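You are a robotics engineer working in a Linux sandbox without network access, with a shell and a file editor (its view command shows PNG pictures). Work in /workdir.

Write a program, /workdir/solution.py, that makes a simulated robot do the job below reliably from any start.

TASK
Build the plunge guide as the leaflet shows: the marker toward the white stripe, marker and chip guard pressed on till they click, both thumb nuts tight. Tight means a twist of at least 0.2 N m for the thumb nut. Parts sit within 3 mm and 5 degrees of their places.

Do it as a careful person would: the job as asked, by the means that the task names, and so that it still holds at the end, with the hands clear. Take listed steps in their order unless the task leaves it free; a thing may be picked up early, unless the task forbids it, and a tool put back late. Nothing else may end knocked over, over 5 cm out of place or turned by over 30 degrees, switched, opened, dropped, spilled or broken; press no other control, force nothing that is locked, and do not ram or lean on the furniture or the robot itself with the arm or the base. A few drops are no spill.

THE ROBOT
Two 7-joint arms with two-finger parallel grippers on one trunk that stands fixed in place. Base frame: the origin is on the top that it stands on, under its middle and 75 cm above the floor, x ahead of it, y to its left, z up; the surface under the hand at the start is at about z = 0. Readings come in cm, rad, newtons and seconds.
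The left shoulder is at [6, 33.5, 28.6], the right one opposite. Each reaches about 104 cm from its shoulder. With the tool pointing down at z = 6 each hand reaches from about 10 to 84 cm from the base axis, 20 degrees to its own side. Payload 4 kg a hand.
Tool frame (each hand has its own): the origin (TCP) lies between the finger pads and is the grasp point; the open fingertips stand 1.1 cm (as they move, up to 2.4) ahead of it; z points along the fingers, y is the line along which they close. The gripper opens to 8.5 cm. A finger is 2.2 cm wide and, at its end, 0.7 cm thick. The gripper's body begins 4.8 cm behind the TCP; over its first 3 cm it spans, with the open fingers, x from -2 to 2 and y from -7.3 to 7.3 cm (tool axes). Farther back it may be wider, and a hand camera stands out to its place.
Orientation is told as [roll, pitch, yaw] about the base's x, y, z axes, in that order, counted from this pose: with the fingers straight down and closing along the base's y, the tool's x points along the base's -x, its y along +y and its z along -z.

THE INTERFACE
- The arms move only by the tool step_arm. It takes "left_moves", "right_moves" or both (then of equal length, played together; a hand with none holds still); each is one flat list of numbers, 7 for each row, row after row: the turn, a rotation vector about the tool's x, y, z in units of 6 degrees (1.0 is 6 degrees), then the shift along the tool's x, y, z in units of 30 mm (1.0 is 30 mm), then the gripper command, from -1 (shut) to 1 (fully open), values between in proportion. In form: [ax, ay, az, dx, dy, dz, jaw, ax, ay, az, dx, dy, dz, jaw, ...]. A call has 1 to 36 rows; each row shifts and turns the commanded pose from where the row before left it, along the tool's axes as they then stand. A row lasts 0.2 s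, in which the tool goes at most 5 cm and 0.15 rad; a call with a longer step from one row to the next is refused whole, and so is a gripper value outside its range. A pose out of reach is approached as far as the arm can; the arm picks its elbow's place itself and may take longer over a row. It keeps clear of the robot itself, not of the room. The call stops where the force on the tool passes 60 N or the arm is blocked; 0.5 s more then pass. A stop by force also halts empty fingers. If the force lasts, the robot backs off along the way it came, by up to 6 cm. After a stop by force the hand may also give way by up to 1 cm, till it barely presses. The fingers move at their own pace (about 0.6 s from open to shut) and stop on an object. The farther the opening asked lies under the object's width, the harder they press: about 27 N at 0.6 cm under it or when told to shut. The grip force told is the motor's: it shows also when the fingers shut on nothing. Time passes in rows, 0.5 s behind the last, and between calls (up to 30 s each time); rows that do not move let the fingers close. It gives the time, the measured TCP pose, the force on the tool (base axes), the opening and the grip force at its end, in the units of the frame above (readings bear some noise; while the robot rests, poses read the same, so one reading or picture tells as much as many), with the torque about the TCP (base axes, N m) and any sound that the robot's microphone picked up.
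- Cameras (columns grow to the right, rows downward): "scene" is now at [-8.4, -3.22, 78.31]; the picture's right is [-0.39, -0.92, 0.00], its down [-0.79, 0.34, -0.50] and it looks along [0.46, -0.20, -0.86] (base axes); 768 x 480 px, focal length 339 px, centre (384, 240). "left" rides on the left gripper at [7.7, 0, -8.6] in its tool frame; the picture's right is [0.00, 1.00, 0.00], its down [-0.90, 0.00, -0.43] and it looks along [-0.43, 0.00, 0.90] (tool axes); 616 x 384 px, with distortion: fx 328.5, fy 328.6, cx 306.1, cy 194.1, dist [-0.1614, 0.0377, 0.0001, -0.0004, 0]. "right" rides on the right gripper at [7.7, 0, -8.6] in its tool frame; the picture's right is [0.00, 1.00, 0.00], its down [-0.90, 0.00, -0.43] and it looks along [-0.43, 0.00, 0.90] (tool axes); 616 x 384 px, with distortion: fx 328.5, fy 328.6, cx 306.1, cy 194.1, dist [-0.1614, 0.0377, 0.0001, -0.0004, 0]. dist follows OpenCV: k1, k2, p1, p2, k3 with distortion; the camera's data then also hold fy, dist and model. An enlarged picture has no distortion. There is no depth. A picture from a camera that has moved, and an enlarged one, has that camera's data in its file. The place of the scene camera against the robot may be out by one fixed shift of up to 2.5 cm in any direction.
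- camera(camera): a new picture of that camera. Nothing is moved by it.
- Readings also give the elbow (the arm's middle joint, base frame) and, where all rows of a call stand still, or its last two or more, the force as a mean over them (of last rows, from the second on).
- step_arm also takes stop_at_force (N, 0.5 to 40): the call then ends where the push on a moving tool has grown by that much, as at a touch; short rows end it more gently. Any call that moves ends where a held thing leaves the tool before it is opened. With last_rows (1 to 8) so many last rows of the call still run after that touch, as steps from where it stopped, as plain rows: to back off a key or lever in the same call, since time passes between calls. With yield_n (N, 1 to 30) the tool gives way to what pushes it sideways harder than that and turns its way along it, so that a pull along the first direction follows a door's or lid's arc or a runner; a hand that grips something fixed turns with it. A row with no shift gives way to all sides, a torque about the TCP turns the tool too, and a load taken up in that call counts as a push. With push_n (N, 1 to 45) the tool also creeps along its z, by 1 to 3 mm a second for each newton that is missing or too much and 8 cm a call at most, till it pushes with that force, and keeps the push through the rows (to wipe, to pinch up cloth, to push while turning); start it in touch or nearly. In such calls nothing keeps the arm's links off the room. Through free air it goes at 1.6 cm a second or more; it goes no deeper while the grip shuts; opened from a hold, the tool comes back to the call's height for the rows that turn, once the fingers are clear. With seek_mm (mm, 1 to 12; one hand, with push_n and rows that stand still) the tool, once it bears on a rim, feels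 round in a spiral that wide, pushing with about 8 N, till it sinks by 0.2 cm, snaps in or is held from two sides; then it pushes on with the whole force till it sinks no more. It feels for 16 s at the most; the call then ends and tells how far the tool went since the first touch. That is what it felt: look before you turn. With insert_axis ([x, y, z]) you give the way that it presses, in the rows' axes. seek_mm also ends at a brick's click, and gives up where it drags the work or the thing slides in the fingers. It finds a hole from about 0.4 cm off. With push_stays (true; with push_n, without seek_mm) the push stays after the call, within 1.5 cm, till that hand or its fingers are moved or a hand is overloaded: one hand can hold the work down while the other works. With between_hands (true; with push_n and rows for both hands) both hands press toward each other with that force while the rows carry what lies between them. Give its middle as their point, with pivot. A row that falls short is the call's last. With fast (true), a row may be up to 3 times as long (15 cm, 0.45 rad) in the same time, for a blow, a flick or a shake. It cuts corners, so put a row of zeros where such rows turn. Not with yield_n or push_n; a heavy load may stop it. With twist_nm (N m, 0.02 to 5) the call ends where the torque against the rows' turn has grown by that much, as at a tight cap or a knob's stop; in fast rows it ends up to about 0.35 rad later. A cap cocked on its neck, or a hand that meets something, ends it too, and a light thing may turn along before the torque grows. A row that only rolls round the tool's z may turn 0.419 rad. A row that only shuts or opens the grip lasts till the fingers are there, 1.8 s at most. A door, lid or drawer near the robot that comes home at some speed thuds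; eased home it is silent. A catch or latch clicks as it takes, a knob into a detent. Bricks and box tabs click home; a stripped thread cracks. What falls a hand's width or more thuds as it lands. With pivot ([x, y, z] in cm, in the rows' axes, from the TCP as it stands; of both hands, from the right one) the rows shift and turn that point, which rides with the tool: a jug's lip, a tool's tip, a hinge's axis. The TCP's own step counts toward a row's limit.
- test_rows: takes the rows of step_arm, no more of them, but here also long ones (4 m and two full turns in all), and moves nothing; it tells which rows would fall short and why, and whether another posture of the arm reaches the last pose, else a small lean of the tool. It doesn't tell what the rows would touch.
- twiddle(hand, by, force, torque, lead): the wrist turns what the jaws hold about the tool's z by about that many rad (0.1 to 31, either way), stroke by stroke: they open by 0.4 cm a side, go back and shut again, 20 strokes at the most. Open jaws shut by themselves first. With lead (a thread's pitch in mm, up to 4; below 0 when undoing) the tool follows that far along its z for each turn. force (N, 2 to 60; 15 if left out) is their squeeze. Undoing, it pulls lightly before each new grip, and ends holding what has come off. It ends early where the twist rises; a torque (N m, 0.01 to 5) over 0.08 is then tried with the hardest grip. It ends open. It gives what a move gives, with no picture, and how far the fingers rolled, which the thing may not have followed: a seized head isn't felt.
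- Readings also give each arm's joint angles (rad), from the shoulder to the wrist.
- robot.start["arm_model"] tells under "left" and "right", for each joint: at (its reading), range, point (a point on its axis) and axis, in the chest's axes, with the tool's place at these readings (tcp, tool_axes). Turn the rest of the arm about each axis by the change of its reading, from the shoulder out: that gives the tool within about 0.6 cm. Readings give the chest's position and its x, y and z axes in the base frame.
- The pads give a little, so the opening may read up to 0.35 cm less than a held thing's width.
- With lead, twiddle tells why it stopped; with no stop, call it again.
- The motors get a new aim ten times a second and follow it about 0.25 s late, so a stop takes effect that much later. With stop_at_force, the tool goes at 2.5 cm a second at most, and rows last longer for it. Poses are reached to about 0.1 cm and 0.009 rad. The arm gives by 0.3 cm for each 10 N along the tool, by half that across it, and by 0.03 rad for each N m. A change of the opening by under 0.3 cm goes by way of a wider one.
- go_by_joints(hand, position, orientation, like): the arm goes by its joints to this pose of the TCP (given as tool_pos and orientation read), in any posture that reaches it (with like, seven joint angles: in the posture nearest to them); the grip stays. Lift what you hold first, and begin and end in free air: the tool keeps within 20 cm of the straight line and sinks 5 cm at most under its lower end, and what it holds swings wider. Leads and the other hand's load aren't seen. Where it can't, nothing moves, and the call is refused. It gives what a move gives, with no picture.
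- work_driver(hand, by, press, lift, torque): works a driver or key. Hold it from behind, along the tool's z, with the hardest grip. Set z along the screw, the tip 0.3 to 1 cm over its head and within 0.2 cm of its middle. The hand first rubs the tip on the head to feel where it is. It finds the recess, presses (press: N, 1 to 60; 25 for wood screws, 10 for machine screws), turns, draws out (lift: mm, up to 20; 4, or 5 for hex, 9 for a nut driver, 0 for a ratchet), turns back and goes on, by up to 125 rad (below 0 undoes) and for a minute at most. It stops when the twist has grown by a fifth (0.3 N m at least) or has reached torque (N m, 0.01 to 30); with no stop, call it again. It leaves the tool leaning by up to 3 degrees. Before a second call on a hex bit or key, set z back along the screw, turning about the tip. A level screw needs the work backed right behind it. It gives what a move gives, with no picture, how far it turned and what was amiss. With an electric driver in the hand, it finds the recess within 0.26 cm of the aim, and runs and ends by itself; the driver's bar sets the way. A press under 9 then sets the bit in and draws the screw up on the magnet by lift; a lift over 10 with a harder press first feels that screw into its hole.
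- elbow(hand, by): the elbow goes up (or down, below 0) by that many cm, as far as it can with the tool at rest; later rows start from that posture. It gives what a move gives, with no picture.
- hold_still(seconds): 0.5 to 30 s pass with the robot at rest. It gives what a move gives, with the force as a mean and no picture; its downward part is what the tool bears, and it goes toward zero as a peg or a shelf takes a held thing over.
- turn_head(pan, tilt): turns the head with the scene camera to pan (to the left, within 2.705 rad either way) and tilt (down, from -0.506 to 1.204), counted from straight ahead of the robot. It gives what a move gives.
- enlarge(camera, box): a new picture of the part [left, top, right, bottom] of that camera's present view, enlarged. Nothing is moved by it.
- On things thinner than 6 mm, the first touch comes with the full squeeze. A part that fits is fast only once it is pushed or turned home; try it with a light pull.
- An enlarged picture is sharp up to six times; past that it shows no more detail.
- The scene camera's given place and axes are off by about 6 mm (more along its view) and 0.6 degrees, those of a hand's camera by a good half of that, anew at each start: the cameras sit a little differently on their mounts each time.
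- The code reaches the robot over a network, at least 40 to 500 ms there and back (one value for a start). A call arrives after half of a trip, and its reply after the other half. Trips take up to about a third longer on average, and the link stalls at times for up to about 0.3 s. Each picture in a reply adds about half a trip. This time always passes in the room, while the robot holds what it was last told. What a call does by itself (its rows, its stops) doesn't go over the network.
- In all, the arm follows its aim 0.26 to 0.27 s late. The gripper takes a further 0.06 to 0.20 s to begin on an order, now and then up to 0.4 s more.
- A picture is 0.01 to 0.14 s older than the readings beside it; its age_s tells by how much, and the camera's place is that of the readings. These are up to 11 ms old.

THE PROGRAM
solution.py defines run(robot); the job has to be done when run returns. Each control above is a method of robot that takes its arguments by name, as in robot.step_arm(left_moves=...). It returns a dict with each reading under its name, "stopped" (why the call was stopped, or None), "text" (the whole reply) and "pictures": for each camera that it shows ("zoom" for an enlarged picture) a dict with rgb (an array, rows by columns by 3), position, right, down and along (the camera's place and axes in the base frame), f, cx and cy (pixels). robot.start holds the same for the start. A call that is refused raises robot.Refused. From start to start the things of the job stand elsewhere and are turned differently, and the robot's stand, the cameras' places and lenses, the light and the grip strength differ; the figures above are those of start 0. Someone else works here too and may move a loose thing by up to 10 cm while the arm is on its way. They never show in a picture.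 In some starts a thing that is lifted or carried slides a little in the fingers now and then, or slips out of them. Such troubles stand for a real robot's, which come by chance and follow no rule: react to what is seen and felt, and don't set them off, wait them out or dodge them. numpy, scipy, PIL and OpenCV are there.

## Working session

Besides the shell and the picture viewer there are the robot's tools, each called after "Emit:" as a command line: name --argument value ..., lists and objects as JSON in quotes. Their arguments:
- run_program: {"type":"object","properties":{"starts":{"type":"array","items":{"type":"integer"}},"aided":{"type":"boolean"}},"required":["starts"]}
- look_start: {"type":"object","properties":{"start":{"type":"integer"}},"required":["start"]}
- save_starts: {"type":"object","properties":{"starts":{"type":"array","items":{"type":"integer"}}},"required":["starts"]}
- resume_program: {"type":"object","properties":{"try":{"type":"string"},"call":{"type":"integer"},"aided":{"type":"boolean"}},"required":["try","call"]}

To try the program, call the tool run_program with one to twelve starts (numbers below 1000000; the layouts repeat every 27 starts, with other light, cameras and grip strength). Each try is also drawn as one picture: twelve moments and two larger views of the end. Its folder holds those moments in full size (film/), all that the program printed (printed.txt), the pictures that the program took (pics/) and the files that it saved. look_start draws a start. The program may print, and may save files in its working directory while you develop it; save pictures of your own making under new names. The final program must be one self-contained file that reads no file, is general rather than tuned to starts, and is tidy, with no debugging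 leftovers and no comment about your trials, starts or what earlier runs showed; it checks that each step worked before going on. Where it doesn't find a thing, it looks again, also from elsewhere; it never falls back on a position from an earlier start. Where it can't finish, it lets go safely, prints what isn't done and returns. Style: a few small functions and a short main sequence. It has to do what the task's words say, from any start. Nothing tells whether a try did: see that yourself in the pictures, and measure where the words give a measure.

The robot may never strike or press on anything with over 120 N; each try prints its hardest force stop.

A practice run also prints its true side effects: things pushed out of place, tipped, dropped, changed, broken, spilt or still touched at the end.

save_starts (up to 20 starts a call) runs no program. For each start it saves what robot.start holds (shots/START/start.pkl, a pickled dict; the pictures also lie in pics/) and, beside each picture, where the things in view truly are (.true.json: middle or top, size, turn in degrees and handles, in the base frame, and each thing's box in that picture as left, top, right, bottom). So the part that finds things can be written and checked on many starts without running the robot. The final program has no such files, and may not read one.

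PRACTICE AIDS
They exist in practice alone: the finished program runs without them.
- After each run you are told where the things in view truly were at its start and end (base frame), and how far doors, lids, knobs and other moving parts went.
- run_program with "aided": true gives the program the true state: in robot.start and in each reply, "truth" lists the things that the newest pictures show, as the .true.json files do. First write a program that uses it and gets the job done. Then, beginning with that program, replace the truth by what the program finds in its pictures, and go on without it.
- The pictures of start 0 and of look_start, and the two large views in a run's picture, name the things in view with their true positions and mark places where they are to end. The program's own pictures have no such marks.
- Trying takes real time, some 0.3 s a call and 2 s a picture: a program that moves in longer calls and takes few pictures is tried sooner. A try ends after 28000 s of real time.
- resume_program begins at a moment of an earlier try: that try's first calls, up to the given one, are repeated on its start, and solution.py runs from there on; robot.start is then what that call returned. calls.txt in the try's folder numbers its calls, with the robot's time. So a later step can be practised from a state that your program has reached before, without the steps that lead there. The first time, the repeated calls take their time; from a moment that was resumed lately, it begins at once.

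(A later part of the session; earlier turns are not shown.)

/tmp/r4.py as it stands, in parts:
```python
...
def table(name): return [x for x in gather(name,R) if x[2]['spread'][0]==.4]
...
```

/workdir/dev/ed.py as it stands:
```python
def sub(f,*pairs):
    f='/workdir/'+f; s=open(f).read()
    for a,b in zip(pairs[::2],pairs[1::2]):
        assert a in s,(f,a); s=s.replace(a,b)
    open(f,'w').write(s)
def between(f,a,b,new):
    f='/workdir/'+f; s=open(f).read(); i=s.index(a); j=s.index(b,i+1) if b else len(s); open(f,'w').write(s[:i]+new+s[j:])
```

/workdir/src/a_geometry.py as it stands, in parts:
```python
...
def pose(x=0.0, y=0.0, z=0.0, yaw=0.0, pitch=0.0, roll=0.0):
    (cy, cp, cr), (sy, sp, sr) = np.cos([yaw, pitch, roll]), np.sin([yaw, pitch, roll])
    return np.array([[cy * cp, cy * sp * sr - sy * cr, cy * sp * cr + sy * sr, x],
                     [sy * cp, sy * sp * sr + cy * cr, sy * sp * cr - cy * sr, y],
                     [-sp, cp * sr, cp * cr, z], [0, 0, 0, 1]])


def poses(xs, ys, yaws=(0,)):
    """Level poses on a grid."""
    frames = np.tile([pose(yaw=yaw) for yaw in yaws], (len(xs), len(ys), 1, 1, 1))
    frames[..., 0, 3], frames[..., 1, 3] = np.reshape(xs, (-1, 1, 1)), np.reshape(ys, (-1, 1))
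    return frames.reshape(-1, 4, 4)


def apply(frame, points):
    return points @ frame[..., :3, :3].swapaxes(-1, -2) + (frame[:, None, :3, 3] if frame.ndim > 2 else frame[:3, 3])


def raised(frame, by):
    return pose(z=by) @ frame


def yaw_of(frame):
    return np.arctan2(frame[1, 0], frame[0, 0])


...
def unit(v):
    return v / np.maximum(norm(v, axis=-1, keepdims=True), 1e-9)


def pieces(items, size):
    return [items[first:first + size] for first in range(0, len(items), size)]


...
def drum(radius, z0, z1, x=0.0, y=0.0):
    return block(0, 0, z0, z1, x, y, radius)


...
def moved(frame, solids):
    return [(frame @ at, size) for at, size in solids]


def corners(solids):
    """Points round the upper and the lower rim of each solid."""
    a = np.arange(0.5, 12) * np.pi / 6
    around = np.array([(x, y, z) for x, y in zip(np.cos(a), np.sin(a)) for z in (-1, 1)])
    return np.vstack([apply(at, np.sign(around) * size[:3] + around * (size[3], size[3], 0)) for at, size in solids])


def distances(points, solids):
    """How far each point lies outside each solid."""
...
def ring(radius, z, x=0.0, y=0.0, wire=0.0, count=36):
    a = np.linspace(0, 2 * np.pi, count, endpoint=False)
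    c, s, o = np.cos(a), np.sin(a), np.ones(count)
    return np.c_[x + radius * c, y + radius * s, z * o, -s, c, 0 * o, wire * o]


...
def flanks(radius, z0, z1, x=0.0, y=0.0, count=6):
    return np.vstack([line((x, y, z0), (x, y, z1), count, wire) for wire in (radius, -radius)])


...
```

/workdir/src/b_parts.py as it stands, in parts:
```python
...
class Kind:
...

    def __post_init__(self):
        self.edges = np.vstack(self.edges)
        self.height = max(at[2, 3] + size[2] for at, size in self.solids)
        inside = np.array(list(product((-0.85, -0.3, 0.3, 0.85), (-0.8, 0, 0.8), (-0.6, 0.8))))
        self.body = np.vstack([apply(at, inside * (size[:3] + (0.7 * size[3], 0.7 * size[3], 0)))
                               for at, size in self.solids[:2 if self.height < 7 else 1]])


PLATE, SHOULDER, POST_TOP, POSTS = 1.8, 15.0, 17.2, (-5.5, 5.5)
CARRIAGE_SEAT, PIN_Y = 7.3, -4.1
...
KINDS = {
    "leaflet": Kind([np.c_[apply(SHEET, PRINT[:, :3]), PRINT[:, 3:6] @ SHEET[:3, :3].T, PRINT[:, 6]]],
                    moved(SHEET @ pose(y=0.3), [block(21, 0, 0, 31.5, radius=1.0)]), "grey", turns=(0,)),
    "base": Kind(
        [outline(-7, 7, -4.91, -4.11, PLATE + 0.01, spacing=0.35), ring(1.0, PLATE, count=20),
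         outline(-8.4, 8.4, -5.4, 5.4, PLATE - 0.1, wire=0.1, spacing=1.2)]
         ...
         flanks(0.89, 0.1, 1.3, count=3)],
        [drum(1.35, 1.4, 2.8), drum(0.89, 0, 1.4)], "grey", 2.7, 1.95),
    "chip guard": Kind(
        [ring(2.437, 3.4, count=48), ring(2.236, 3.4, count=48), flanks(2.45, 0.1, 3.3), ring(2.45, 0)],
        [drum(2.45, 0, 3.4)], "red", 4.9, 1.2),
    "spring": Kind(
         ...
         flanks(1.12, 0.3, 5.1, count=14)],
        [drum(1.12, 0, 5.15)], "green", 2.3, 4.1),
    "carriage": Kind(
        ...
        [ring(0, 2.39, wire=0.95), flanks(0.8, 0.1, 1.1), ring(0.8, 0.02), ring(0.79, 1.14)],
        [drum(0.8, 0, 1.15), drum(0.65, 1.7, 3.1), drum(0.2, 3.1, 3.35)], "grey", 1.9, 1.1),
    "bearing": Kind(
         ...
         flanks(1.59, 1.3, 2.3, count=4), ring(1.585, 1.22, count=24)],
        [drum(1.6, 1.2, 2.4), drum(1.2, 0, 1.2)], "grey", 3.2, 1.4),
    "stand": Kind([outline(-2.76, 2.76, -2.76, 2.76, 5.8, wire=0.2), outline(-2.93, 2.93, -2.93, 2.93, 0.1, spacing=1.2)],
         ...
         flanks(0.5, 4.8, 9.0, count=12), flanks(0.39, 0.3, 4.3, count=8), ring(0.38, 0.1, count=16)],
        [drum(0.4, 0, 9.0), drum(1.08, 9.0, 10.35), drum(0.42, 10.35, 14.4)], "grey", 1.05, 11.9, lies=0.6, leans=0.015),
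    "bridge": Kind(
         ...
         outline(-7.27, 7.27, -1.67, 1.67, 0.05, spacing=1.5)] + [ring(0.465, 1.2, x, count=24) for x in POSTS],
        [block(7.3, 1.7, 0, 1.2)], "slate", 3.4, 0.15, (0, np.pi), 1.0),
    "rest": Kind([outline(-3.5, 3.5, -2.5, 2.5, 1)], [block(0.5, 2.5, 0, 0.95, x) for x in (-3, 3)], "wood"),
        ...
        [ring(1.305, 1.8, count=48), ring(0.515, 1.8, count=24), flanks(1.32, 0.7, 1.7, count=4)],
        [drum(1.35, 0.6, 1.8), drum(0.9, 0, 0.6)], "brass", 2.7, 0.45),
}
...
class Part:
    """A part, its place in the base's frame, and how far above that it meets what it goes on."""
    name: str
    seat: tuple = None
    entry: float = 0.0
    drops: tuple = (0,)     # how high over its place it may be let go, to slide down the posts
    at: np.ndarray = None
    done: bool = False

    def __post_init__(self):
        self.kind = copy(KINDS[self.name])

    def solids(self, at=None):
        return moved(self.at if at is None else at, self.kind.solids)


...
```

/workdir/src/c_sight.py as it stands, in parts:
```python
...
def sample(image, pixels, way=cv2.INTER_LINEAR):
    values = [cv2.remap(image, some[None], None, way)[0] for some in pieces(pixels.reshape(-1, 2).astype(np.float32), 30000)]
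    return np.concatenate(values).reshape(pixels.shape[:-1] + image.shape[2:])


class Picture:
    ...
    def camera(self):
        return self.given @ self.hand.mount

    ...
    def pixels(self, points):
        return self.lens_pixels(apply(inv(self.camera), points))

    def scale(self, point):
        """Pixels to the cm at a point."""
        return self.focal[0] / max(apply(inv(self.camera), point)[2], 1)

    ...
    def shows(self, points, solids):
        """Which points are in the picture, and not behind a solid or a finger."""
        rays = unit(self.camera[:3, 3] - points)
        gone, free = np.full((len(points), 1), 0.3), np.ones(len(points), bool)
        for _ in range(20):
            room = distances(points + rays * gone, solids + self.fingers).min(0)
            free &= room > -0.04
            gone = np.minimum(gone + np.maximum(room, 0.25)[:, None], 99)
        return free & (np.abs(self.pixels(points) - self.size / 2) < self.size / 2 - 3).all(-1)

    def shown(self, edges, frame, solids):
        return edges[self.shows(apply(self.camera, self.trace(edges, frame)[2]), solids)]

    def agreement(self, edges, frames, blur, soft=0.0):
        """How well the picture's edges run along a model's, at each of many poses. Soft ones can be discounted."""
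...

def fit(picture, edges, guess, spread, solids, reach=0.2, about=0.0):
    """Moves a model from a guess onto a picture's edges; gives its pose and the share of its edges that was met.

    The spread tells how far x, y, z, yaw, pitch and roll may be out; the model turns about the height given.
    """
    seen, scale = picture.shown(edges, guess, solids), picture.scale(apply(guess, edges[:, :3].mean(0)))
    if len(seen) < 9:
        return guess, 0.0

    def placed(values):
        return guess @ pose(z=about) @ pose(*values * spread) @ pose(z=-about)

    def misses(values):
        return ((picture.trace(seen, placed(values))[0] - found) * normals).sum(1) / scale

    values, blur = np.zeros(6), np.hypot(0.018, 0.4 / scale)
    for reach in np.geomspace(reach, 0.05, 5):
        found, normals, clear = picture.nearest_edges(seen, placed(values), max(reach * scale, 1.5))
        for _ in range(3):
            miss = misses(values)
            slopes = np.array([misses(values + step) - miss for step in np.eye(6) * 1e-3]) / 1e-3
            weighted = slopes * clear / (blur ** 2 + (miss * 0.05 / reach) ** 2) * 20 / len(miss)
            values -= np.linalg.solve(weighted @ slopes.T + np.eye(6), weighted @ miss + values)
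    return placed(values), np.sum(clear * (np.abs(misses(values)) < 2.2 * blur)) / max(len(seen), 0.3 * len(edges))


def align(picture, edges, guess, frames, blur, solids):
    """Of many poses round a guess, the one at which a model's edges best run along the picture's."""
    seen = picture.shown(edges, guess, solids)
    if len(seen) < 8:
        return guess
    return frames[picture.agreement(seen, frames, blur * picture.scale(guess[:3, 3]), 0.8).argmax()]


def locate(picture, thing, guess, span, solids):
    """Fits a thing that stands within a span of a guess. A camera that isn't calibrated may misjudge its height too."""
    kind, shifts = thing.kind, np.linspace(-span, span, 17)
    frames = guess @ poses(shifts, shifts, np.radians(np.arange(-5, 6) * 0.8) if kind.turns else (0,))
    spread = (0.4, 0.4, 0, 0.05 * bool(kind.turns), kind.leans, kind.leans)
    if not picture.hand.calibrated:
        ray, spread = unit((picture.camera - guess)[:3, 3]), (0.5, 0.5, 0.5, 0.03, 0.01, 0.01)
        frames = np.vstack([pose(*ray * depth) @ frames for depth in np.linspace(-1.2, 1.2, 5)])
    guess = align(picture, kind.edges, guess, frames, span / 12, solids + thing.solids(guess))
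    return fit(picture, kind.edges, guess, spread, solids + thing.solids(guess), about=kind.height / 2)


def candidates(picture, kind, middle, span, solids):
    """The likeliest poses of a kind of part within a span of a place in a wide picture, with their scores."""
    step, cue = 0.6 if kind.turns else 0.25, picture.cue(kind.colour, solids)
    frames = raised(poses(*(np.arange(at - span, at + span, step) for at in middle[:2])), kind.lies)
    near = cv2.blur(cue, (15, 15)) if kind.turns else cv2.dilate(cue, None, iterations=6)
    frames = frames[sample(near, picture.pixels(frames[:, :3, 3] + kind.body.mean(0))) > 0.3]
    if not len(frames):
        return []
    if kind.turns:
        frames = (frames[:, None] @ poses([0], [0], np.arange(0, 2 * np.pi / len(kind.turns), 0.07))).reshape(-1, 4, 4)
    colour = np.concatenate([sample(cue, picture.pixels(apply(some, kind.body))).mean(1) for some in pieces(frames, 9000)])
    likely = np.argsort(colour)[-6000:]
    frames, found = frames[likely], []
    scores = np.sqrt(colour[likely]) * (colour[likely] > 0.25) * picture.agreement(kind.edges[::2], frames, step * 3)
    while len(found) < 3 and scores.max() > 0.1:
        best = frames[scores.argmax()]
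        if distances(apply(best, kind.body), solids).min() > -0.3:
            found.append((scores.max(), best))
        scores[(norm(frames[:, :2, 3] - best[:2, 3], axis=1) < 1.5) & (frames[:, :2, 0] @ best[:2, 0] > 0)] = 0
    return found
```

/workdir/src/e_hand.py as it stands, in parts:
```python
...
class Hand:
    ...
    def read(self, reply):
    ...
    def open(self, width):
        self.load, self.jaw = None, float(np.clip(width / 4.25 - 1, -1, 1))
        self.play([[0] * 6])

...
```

```bash
cd /workdir; mkdir -p old; cp -r src old/src_012; cat > /tmp/e.py <<'E'
exec(open('/workdir/dev/ed.py').read())
sub('src/a_geometry.py',
'''    return np.arctan2(frame[1, 0], frame[0, 0])
''','''    return np.arctan2(-frame[0, 1], frame[1, 1])


def upright(frame):
    return frame[2, 2] > 0.97


def level(frame, height):
    """A level frame, turned like another, at the point so high on its axis."""
    return pose(*apply(frame, (0, 0, height)), yaw_of(frame))


def about(pivot, change):
    return pivot @ change @ inv(pivot)
''',
'''    around = np.array([(x, y, z) for x, y in zip(np.cos(a), np.sin(a)) for z in (-1, 1)])
''','''    around = np.array([(x, y, z) for x, y in zip(np.cos(a), np.sin(a)) for z in (-1, 1)]) / np.cos(a[0])
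''')
between('src/b_parts.py','    def __post_init__(self):\n        self.edges','PLATE, SHOULDER','''    falls: tuple = ()       # the other pitches at which it can come to rest, once it has fallen
    under: tuple = ()       # and the edges that show only then

    def __post_init__(self):
        self.edges = np.vstack(self.edges)
        self.height = max(at[2, 3] + size[2] for at, size in self.solids)
        inside = np.array(list(product((-0.85, -0.3, 0.3, 0.85), (-0.8, 0, 0.8), (-0.6, 0.8))))
        self.body = np.vstack([apply(at, inside * (size[:3] + (0.7 * size[3], 0.7 * size[3], 0)))
                               for at, size in self.solids[:2 if self.height < 15 else 1]])

    def grounded(self, frame):
        """A pose, raised or lowered till the part rests on the table."""
        return raised(frame, -corners(moved(frame, self.solids))[:, 2].min())

    def resting(self, pitch):
        return self.grounded(pose(pitch=pitch) @ pose(z=-self.height / 2))

    def swivel(self, frame):
        """The turn on the table that shifts the part's ends by 1 cm; 0 where no turn shows."""
        if not self.turns and abs(frame[2, 2]) > 0.97:
            return 0.0
        return 2 / np.ptp(corners(moved(pose(yaw=-yaw_of(frame)) @ frame, self.solids))[:, :2], axis=0).max()


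LYING = np.pi / 2
''')
sub('src/b_parts.py',
'''there

    falls''','''there
    falls''',
'''drum(0.89, 0, 1.4)], "grey", 2.7, 1.95),''','''drum(0.89, 0, 1.4)], "grey", 2.7, 1.95,
        falls=(LYING, np.pi, 1.25), under=(ring(0.86, 0, count=24), ring(0.585, 0, count=24))),''',
'''"red", 4.9, 1.2),''','''"red", 4.9, 1.2, falls=(LYING,), under=(ring(2.236, 0),)),''',
'''"green", 2.3, 4.1),''','''"green", 2.3, 4.1, falls=(LYING,), under=(ring(0.96, 0.35, wire=0.185),)),''',
'''[drum(0.8, 0, 1.15), drum(0.65, 1.7, 3.1), drum(0.2, 3.1, 3.35)], "grey", 1.9, 1.1),''',
'''[drum(0.92, 2.19, 2.59), drum(0.8, 0, 1.15), drum(0.65, 1.7, 3.08), drum(0.2, 3.1, 3.35)], "grey", 1.9, 1.1,
        falls=(1.51,)),''',
'''drum(1.2, 0, 1.2)], "grey", 3.2, 1.4),''','''drum(1.2, 0, 1.2)], "grey", 3.2, 1.4,
        falls=(LYING, np.pi, 1.25), under=(ring(1.17, 0), ring(0.634, 0, count=20), flanks(1.2, 0.1, 1.1, count=4))),''',
'''[drum(0.4, 0, 9.0), drum(1.08, 9.0, 10.35), drum(0.42, 10.35, 14.4)], "grey", 1.05, 11.9, lies=0.6, leans=0.015),''',
'''[drum(0.42, 10.35, 14.4), drum(1.08, 9.0, 10.35), drum(0.4, 0, 9.0)], "grey", 1.05, 11.9,
        lies=0.6, leans=0.015, falls=(1.495,)),''',
'''(0, np.pi), 1.0),''','''(0, np.pi), 1.0, falls=(0,)),''',
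'''"brass", 2.7, 0.45),''','''"brass", 2.7, 0.45,
        falls=(LYING, np.pi, 0.93), under=(ring(1.305, 0.6), ring(0.87, 0), ring(0.515, 0, count=24))),''',
'''    done: bool = False

    def __post_init__(self):
        self.kind = copy(KINDS[self.name])
''','''    fast: bool = False      # clicked on or screwed tight
    done: bool = False

    def __post_init__(self):
        self.kind = copy(KINDS[self.name])
        self.rests = [pose(z=self.kind.lies)]

    def lose(self):
        """Forgets where the part is; from now on it may lie in any way."""
        kind, self.at = KINDS[self.name], None
        self.kind.edges = np.vstack([kind.edges, *kind.under])
        self.rests[1:] = map(kind.resting, kind.falls)
''')

sub('src/c_sight.py',
'''        rays = unit(self.camera[:3, 3] - points)
''','''        rays = self.camera[:3, 3] - points
        far, rays = norm(rays, axis=1, keepdims=True), unit(rays)
''',
'[:, None], 99)','[:, None], far)',
'def fit(picture, edges, guess, spread, solids, reach=0.2, about=0.0):','def fit(picture, edges, guess, pivot, spread, solids, reach=0.2):',
'may be out; the model turns about the height given.','may be out in the frame of the pivot.',
'return guess @ pose(z=about) @ pose(*values * spread) @ pose(z=-about)','return about(pivot, pose(*values * spread)) @ guess')
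between('src/c_sight.py','def align(',None,'''def align(picture, edges, guess, frames, blur, solids):
    """Of many poses round a guess, the one at which a model's edges best run along the picture's, and how well."""
    seen = picture.shown(edges, guess, solids)
    if len(seen) < 8:
        return guess, 0.0
    scores = picture.agreement(seen, frames, blur * picture.scale(guess[:3, 3]), 0.8)
    return frames[scores.argmax()], scores.max() * min(len(seen) / (0.3 * len(edges)), 1)


def locate(picture, thing, guesses, span, solids):
    """Fits a thing that lies within a span of one of the guesses. A camera that isn't calibrated may misjudge its height too."""
    kind, shifts, rough = thing.kind, np.linspace(-span, span, 17), not picture.hand.calibrated

    def nearby(guess):
        yaws = np.unique(np.linspace(-0.6, 0.6, 11) * kind.swivel(guess))
        frames = about(level(guess, kind.height / 2), poses(shifts, shifts, yaws)) @ guess
        if rough:
            ray = unit((picture.camera - guess)[:3, 3])
            frames = np.vstack([pose(*ray * depth) @ frames for depth in np.linspace(-1.2, 1.2, 5)])
        return align(picture, kind.edges, guess, frames, span / 12, solids + thing.solids(guess))

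    def fitted(guess):
        spread = (0.4, 0.4, 0, 0.4 * kind.swivel(guess), kind.leans, kind.leans)
        return fit(picture, kind.edges, guess, level(guess, kind.height / 2),
                   (0.5, 0.5, 0.5, 0.03, 0.01, 0.01) if rough else spread, solids + thing.solids(guess))

    likely = sorted(map(nearby, guesses), key=lambda found: -found[1])[:4]
    return max((fitted(guess) for guess, _ in likely), key=lambda found: found[1])


def headings(kind, rest, step):
    """A resting pose, turned all the way round in steps that shift the part's ends by so much."""
    swivel = kind.swivel(rest)
    return poses([0], [0], np.arange(0, 2 * np.pi / max(len(kind.turns), 1), step * swivel) if swivel else [0]) @ rest


def candidates(picture, kind, rest, middle, span, solids):
    """The likeliest poses of a kind of part within a span of a place in a wide picture, with their scores."""
    step, cue = 0.6 if kind.turns else 0.25, picture.cue(kind.colour, solids)
    places = poses(*(np.arange(at - span, at + span, step) for at in middle[:2]))
    near = cv2.blur(cue, (15, 15)) if kind.turns else cv2.dilate(cue, None, iterations=6)
    places = places[sample(near, picture.pixels(places[:, :3, 3] + (0, 0, apply(rest, kind.body)[:, 2].mean()))) > 0.3]
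    if not len(places):
        return []
    frames = (places[:, None] @ headings(kind, rest, 0.5)).reshape(-1, 4, 4)
    colour = np.concatenate([sample(cue, picture.pixels(apply(some, kind.body))).mean(1) for some in pieces(frames, 9000)])
    likely = np.argsort(colour)[-6000:]
    frames, found = frames[likely], []
    scores = np.sqrt(colour[likely]) * (colour[likely] > 0.25) * picture.agreement(kind.edges[::2], frames, step * 3)
    while len(found) < 3 and scores.max() > 0.1:
        best = frames[scores.argmax()]
        if distances(apply(best, kind.body), solids).min() > -0.3:
            found.append((scores.max(), best))
        scores[(norm(frames[:, :2, 3] - best[:2, 3], axis=1) < 1.5) & (frames[:, :2, 1] @ best[:2, 1] > 0)] = 0
    return found
''')
E
python3 /tmp/e.py
```

```text
(no output)
```

```bash
cd /workdir; diff -rq src old/src_012; diff src/b_parts.py old/src_012/b_parts.py | head -80; tail -62 src/c_sight.py | head -20
```

```text
Files src/a_geometry.py and old/src_012/a_geometry.py differ
Files src/b_parts.py and old/src_012/b_parts.py differ
Files src/c_sight.py and old/src_012/c_sight.py differ
14,15d13
<     falls: tuple = ()       # the other pitches at which it can come to rest, once it has fallen
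<     under: tuple = ()       # and the edges that show only then
22c20
<                                for at, size in self.solids[:2 if self.height < 15 else 1]])
---
>                                for at, size in self.solids[:2 if self.height < 7 else 1]])
24,26d21
<     def grounded(self, frame):
<         """A pose, raised or lowered till the part rests on the table."""
<         return raised(frame, -corners(moved(frame, self.solids))[:, 2].min())
28,38d22
<     def resting(self, pitch):
<         return self.grounded(pose(pitch=pitch) @ pose(z=-self.height / 2))
< 
<     def swivel(self, frame):
<         """The turn on the table that shifts the part's ends by 1 cm; 0 where no turn shows."""
<         if not self.turns and abs(frame[2, 2]) > 0.97:
<             return 0.0
<         return 2 / np.ptp(corners(moved(pose(yaw=-yaw_of(frame)) @ frame, self.solids))[:, :2], axis=0).max()
< 
< 
< LYING = np.pi / 2
59,60c43
<         [drum(1.35, 1.4, 2.8), drum(0.89, 0, 1.4)], "grey", 2.7, 1.95,
<         falls=(LYING, np.pi, 1.25), under=(ring(0.86, 0, count=24), ring(0.585, 0, count=24))),
---
>         [drum(1.35, 1.4, 2.8), drum(0.89, 0, 1.4)], "grey", 2.7, 1.95),
63c46
<         [drum(2.45, 0, 3.4)], "red", 4.9, 1.2, falls=(LYING,), under=(ring(2.236, 0),)),
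---
>         [drum(2.45, 0, 3.4)], "red", 4.9, 1.2),
67c50
<         [drum(1.12, 0, 5.15)], "green", 2.3, 4.1, falls=(LYING,), under=(ring(0.96, 0.35, wire=0.185),)),
---
>         [drum(1.12, 0, 5.15)], "green", 2.3, 4.1),
74,75c57
<         [drum(0.92, 2.19, 2.59), drum(0.8, 0, 1.15), drum(0.65, 1.7, 3.08), drum(0.2, 3.1, 3.35)], "grey", 1.9, 1.1,
<         falls=(1.51,)),
---
>         [drum(0.8, 0, 1.15), drum(0.65, 1.7, 3.1), drum(0.2, 3.1, 3.35)], "grey", 1.9, 1.1),
79,80c61
<         [drum(1.6, 1.2, 2.4), drum(1.2, 0, 1.2)], "grey", 3.2, 1.4,
<         falls=(LYING, np.pi, 1.25), under=(ring(1.17, 0), ring(0.634, 0, count=20), flanks(1.2, 0.1, 1.1, count=4))),
---
>         [drum(1.6, 1.2, 2.4), drum(1.2, 0, 1.2)], "grey", 3.2, 1.4),
86,87c67
<         [drum(0.42, 10.35, 14.4), drum(1.08, 9.0, 10.35), drum(0.4, 0, 9.0)], "grey", 1.05, 11.9,
<         lies=0.6, leans=0.015, falls=(1.495,)),
---
>         [drum(0.4, 0, 9.0), drum(1.08, 9.0, 10.35), drum(0.42, 10.35, 14.4)], "grey", 1.05, 11.9, lies=0.6, leans=0.015),
91c71
<         [block(7.3, 1.7, 0, 1.2)], "slate", 3.4, 0.15, (0, np.pi), 1.0, falls=(0,)),
---
>         [block(7.3, 1.7, 0, 1.2)], "slate", 3.4, 0.15, (0, np.pi), 1.0),
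95,96c75
<         [drum(1.35, 0.6, 1.8), drum(0.9, 0, 0.6)], "brass", 2.7, 0.45,
<         falls=(LYING, np.pi, 0.93), under=(ring(1.305, 0.6), ring(0.87, 0), ring(0.515, 0, count=24))),
---
>         [drum(1.35, 0.6, 1.8), drum(0.9, 0, 0.6)], "brass", 2.7, 0.45),
108d86
<     fast: bool = False      # clicked on or screwed tight
113,119d90
<         self.rests = [pose(z=self.kind.lies)]
< 
<     def lose(self):
<         """Forgets where the part is; from now on it may lie in any way."""
<         kind, self.at = KINDS[self.name], None
<         self.kind.edges = np.vstack([kind.edges, *kind.under])
<         self.rests[1:] = map(kind.resting, kind.falls)
            miss = misses(values)
            slopes = np.array([misses(values + step) - miss for step in np.eye(6) * 1e-3]) / 1e-3
            weighted = slopes * clear / (blur ** 2 + (miss * 0.05 / reach) ** 2) * 20 / len(miss)
            values -= np.linalg.solve(weighted @ slopes.T + np.eye(6), weighted @ miss + values)
    return placed(values), np.sum(clear * (np.abs(misses(values)) < 2.2 * blur)) / max(len(seen), 0.3 * len(edges))


def align(picture, edges, guess, frames, blur, solids):
    """Of many poses round a guess, the one at which a model's edges best run along the picture's, and how well."""
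    seen = picture.shown(edges, guess, solids)
    if len(seen) < 8:
        return guess, 0.0
    scores = picture.agreement(seen, frames, blur * picture.scale(guess[:3, 3]), 0.8)
    return frames[scores.argmax()], scores.max() * min(len(seen) / (0.3 * len(edges)), 1)


def locate(picture, thing, guesses, span, solids):
    """Fits a thing that lies within a span of one of the guesses. A camera that isn't calibrated may misjudge its height too."""
    kind, shifts, rough = thing.kind, np.linspace(-span, span, 17), not picture.hand.calibrated
```

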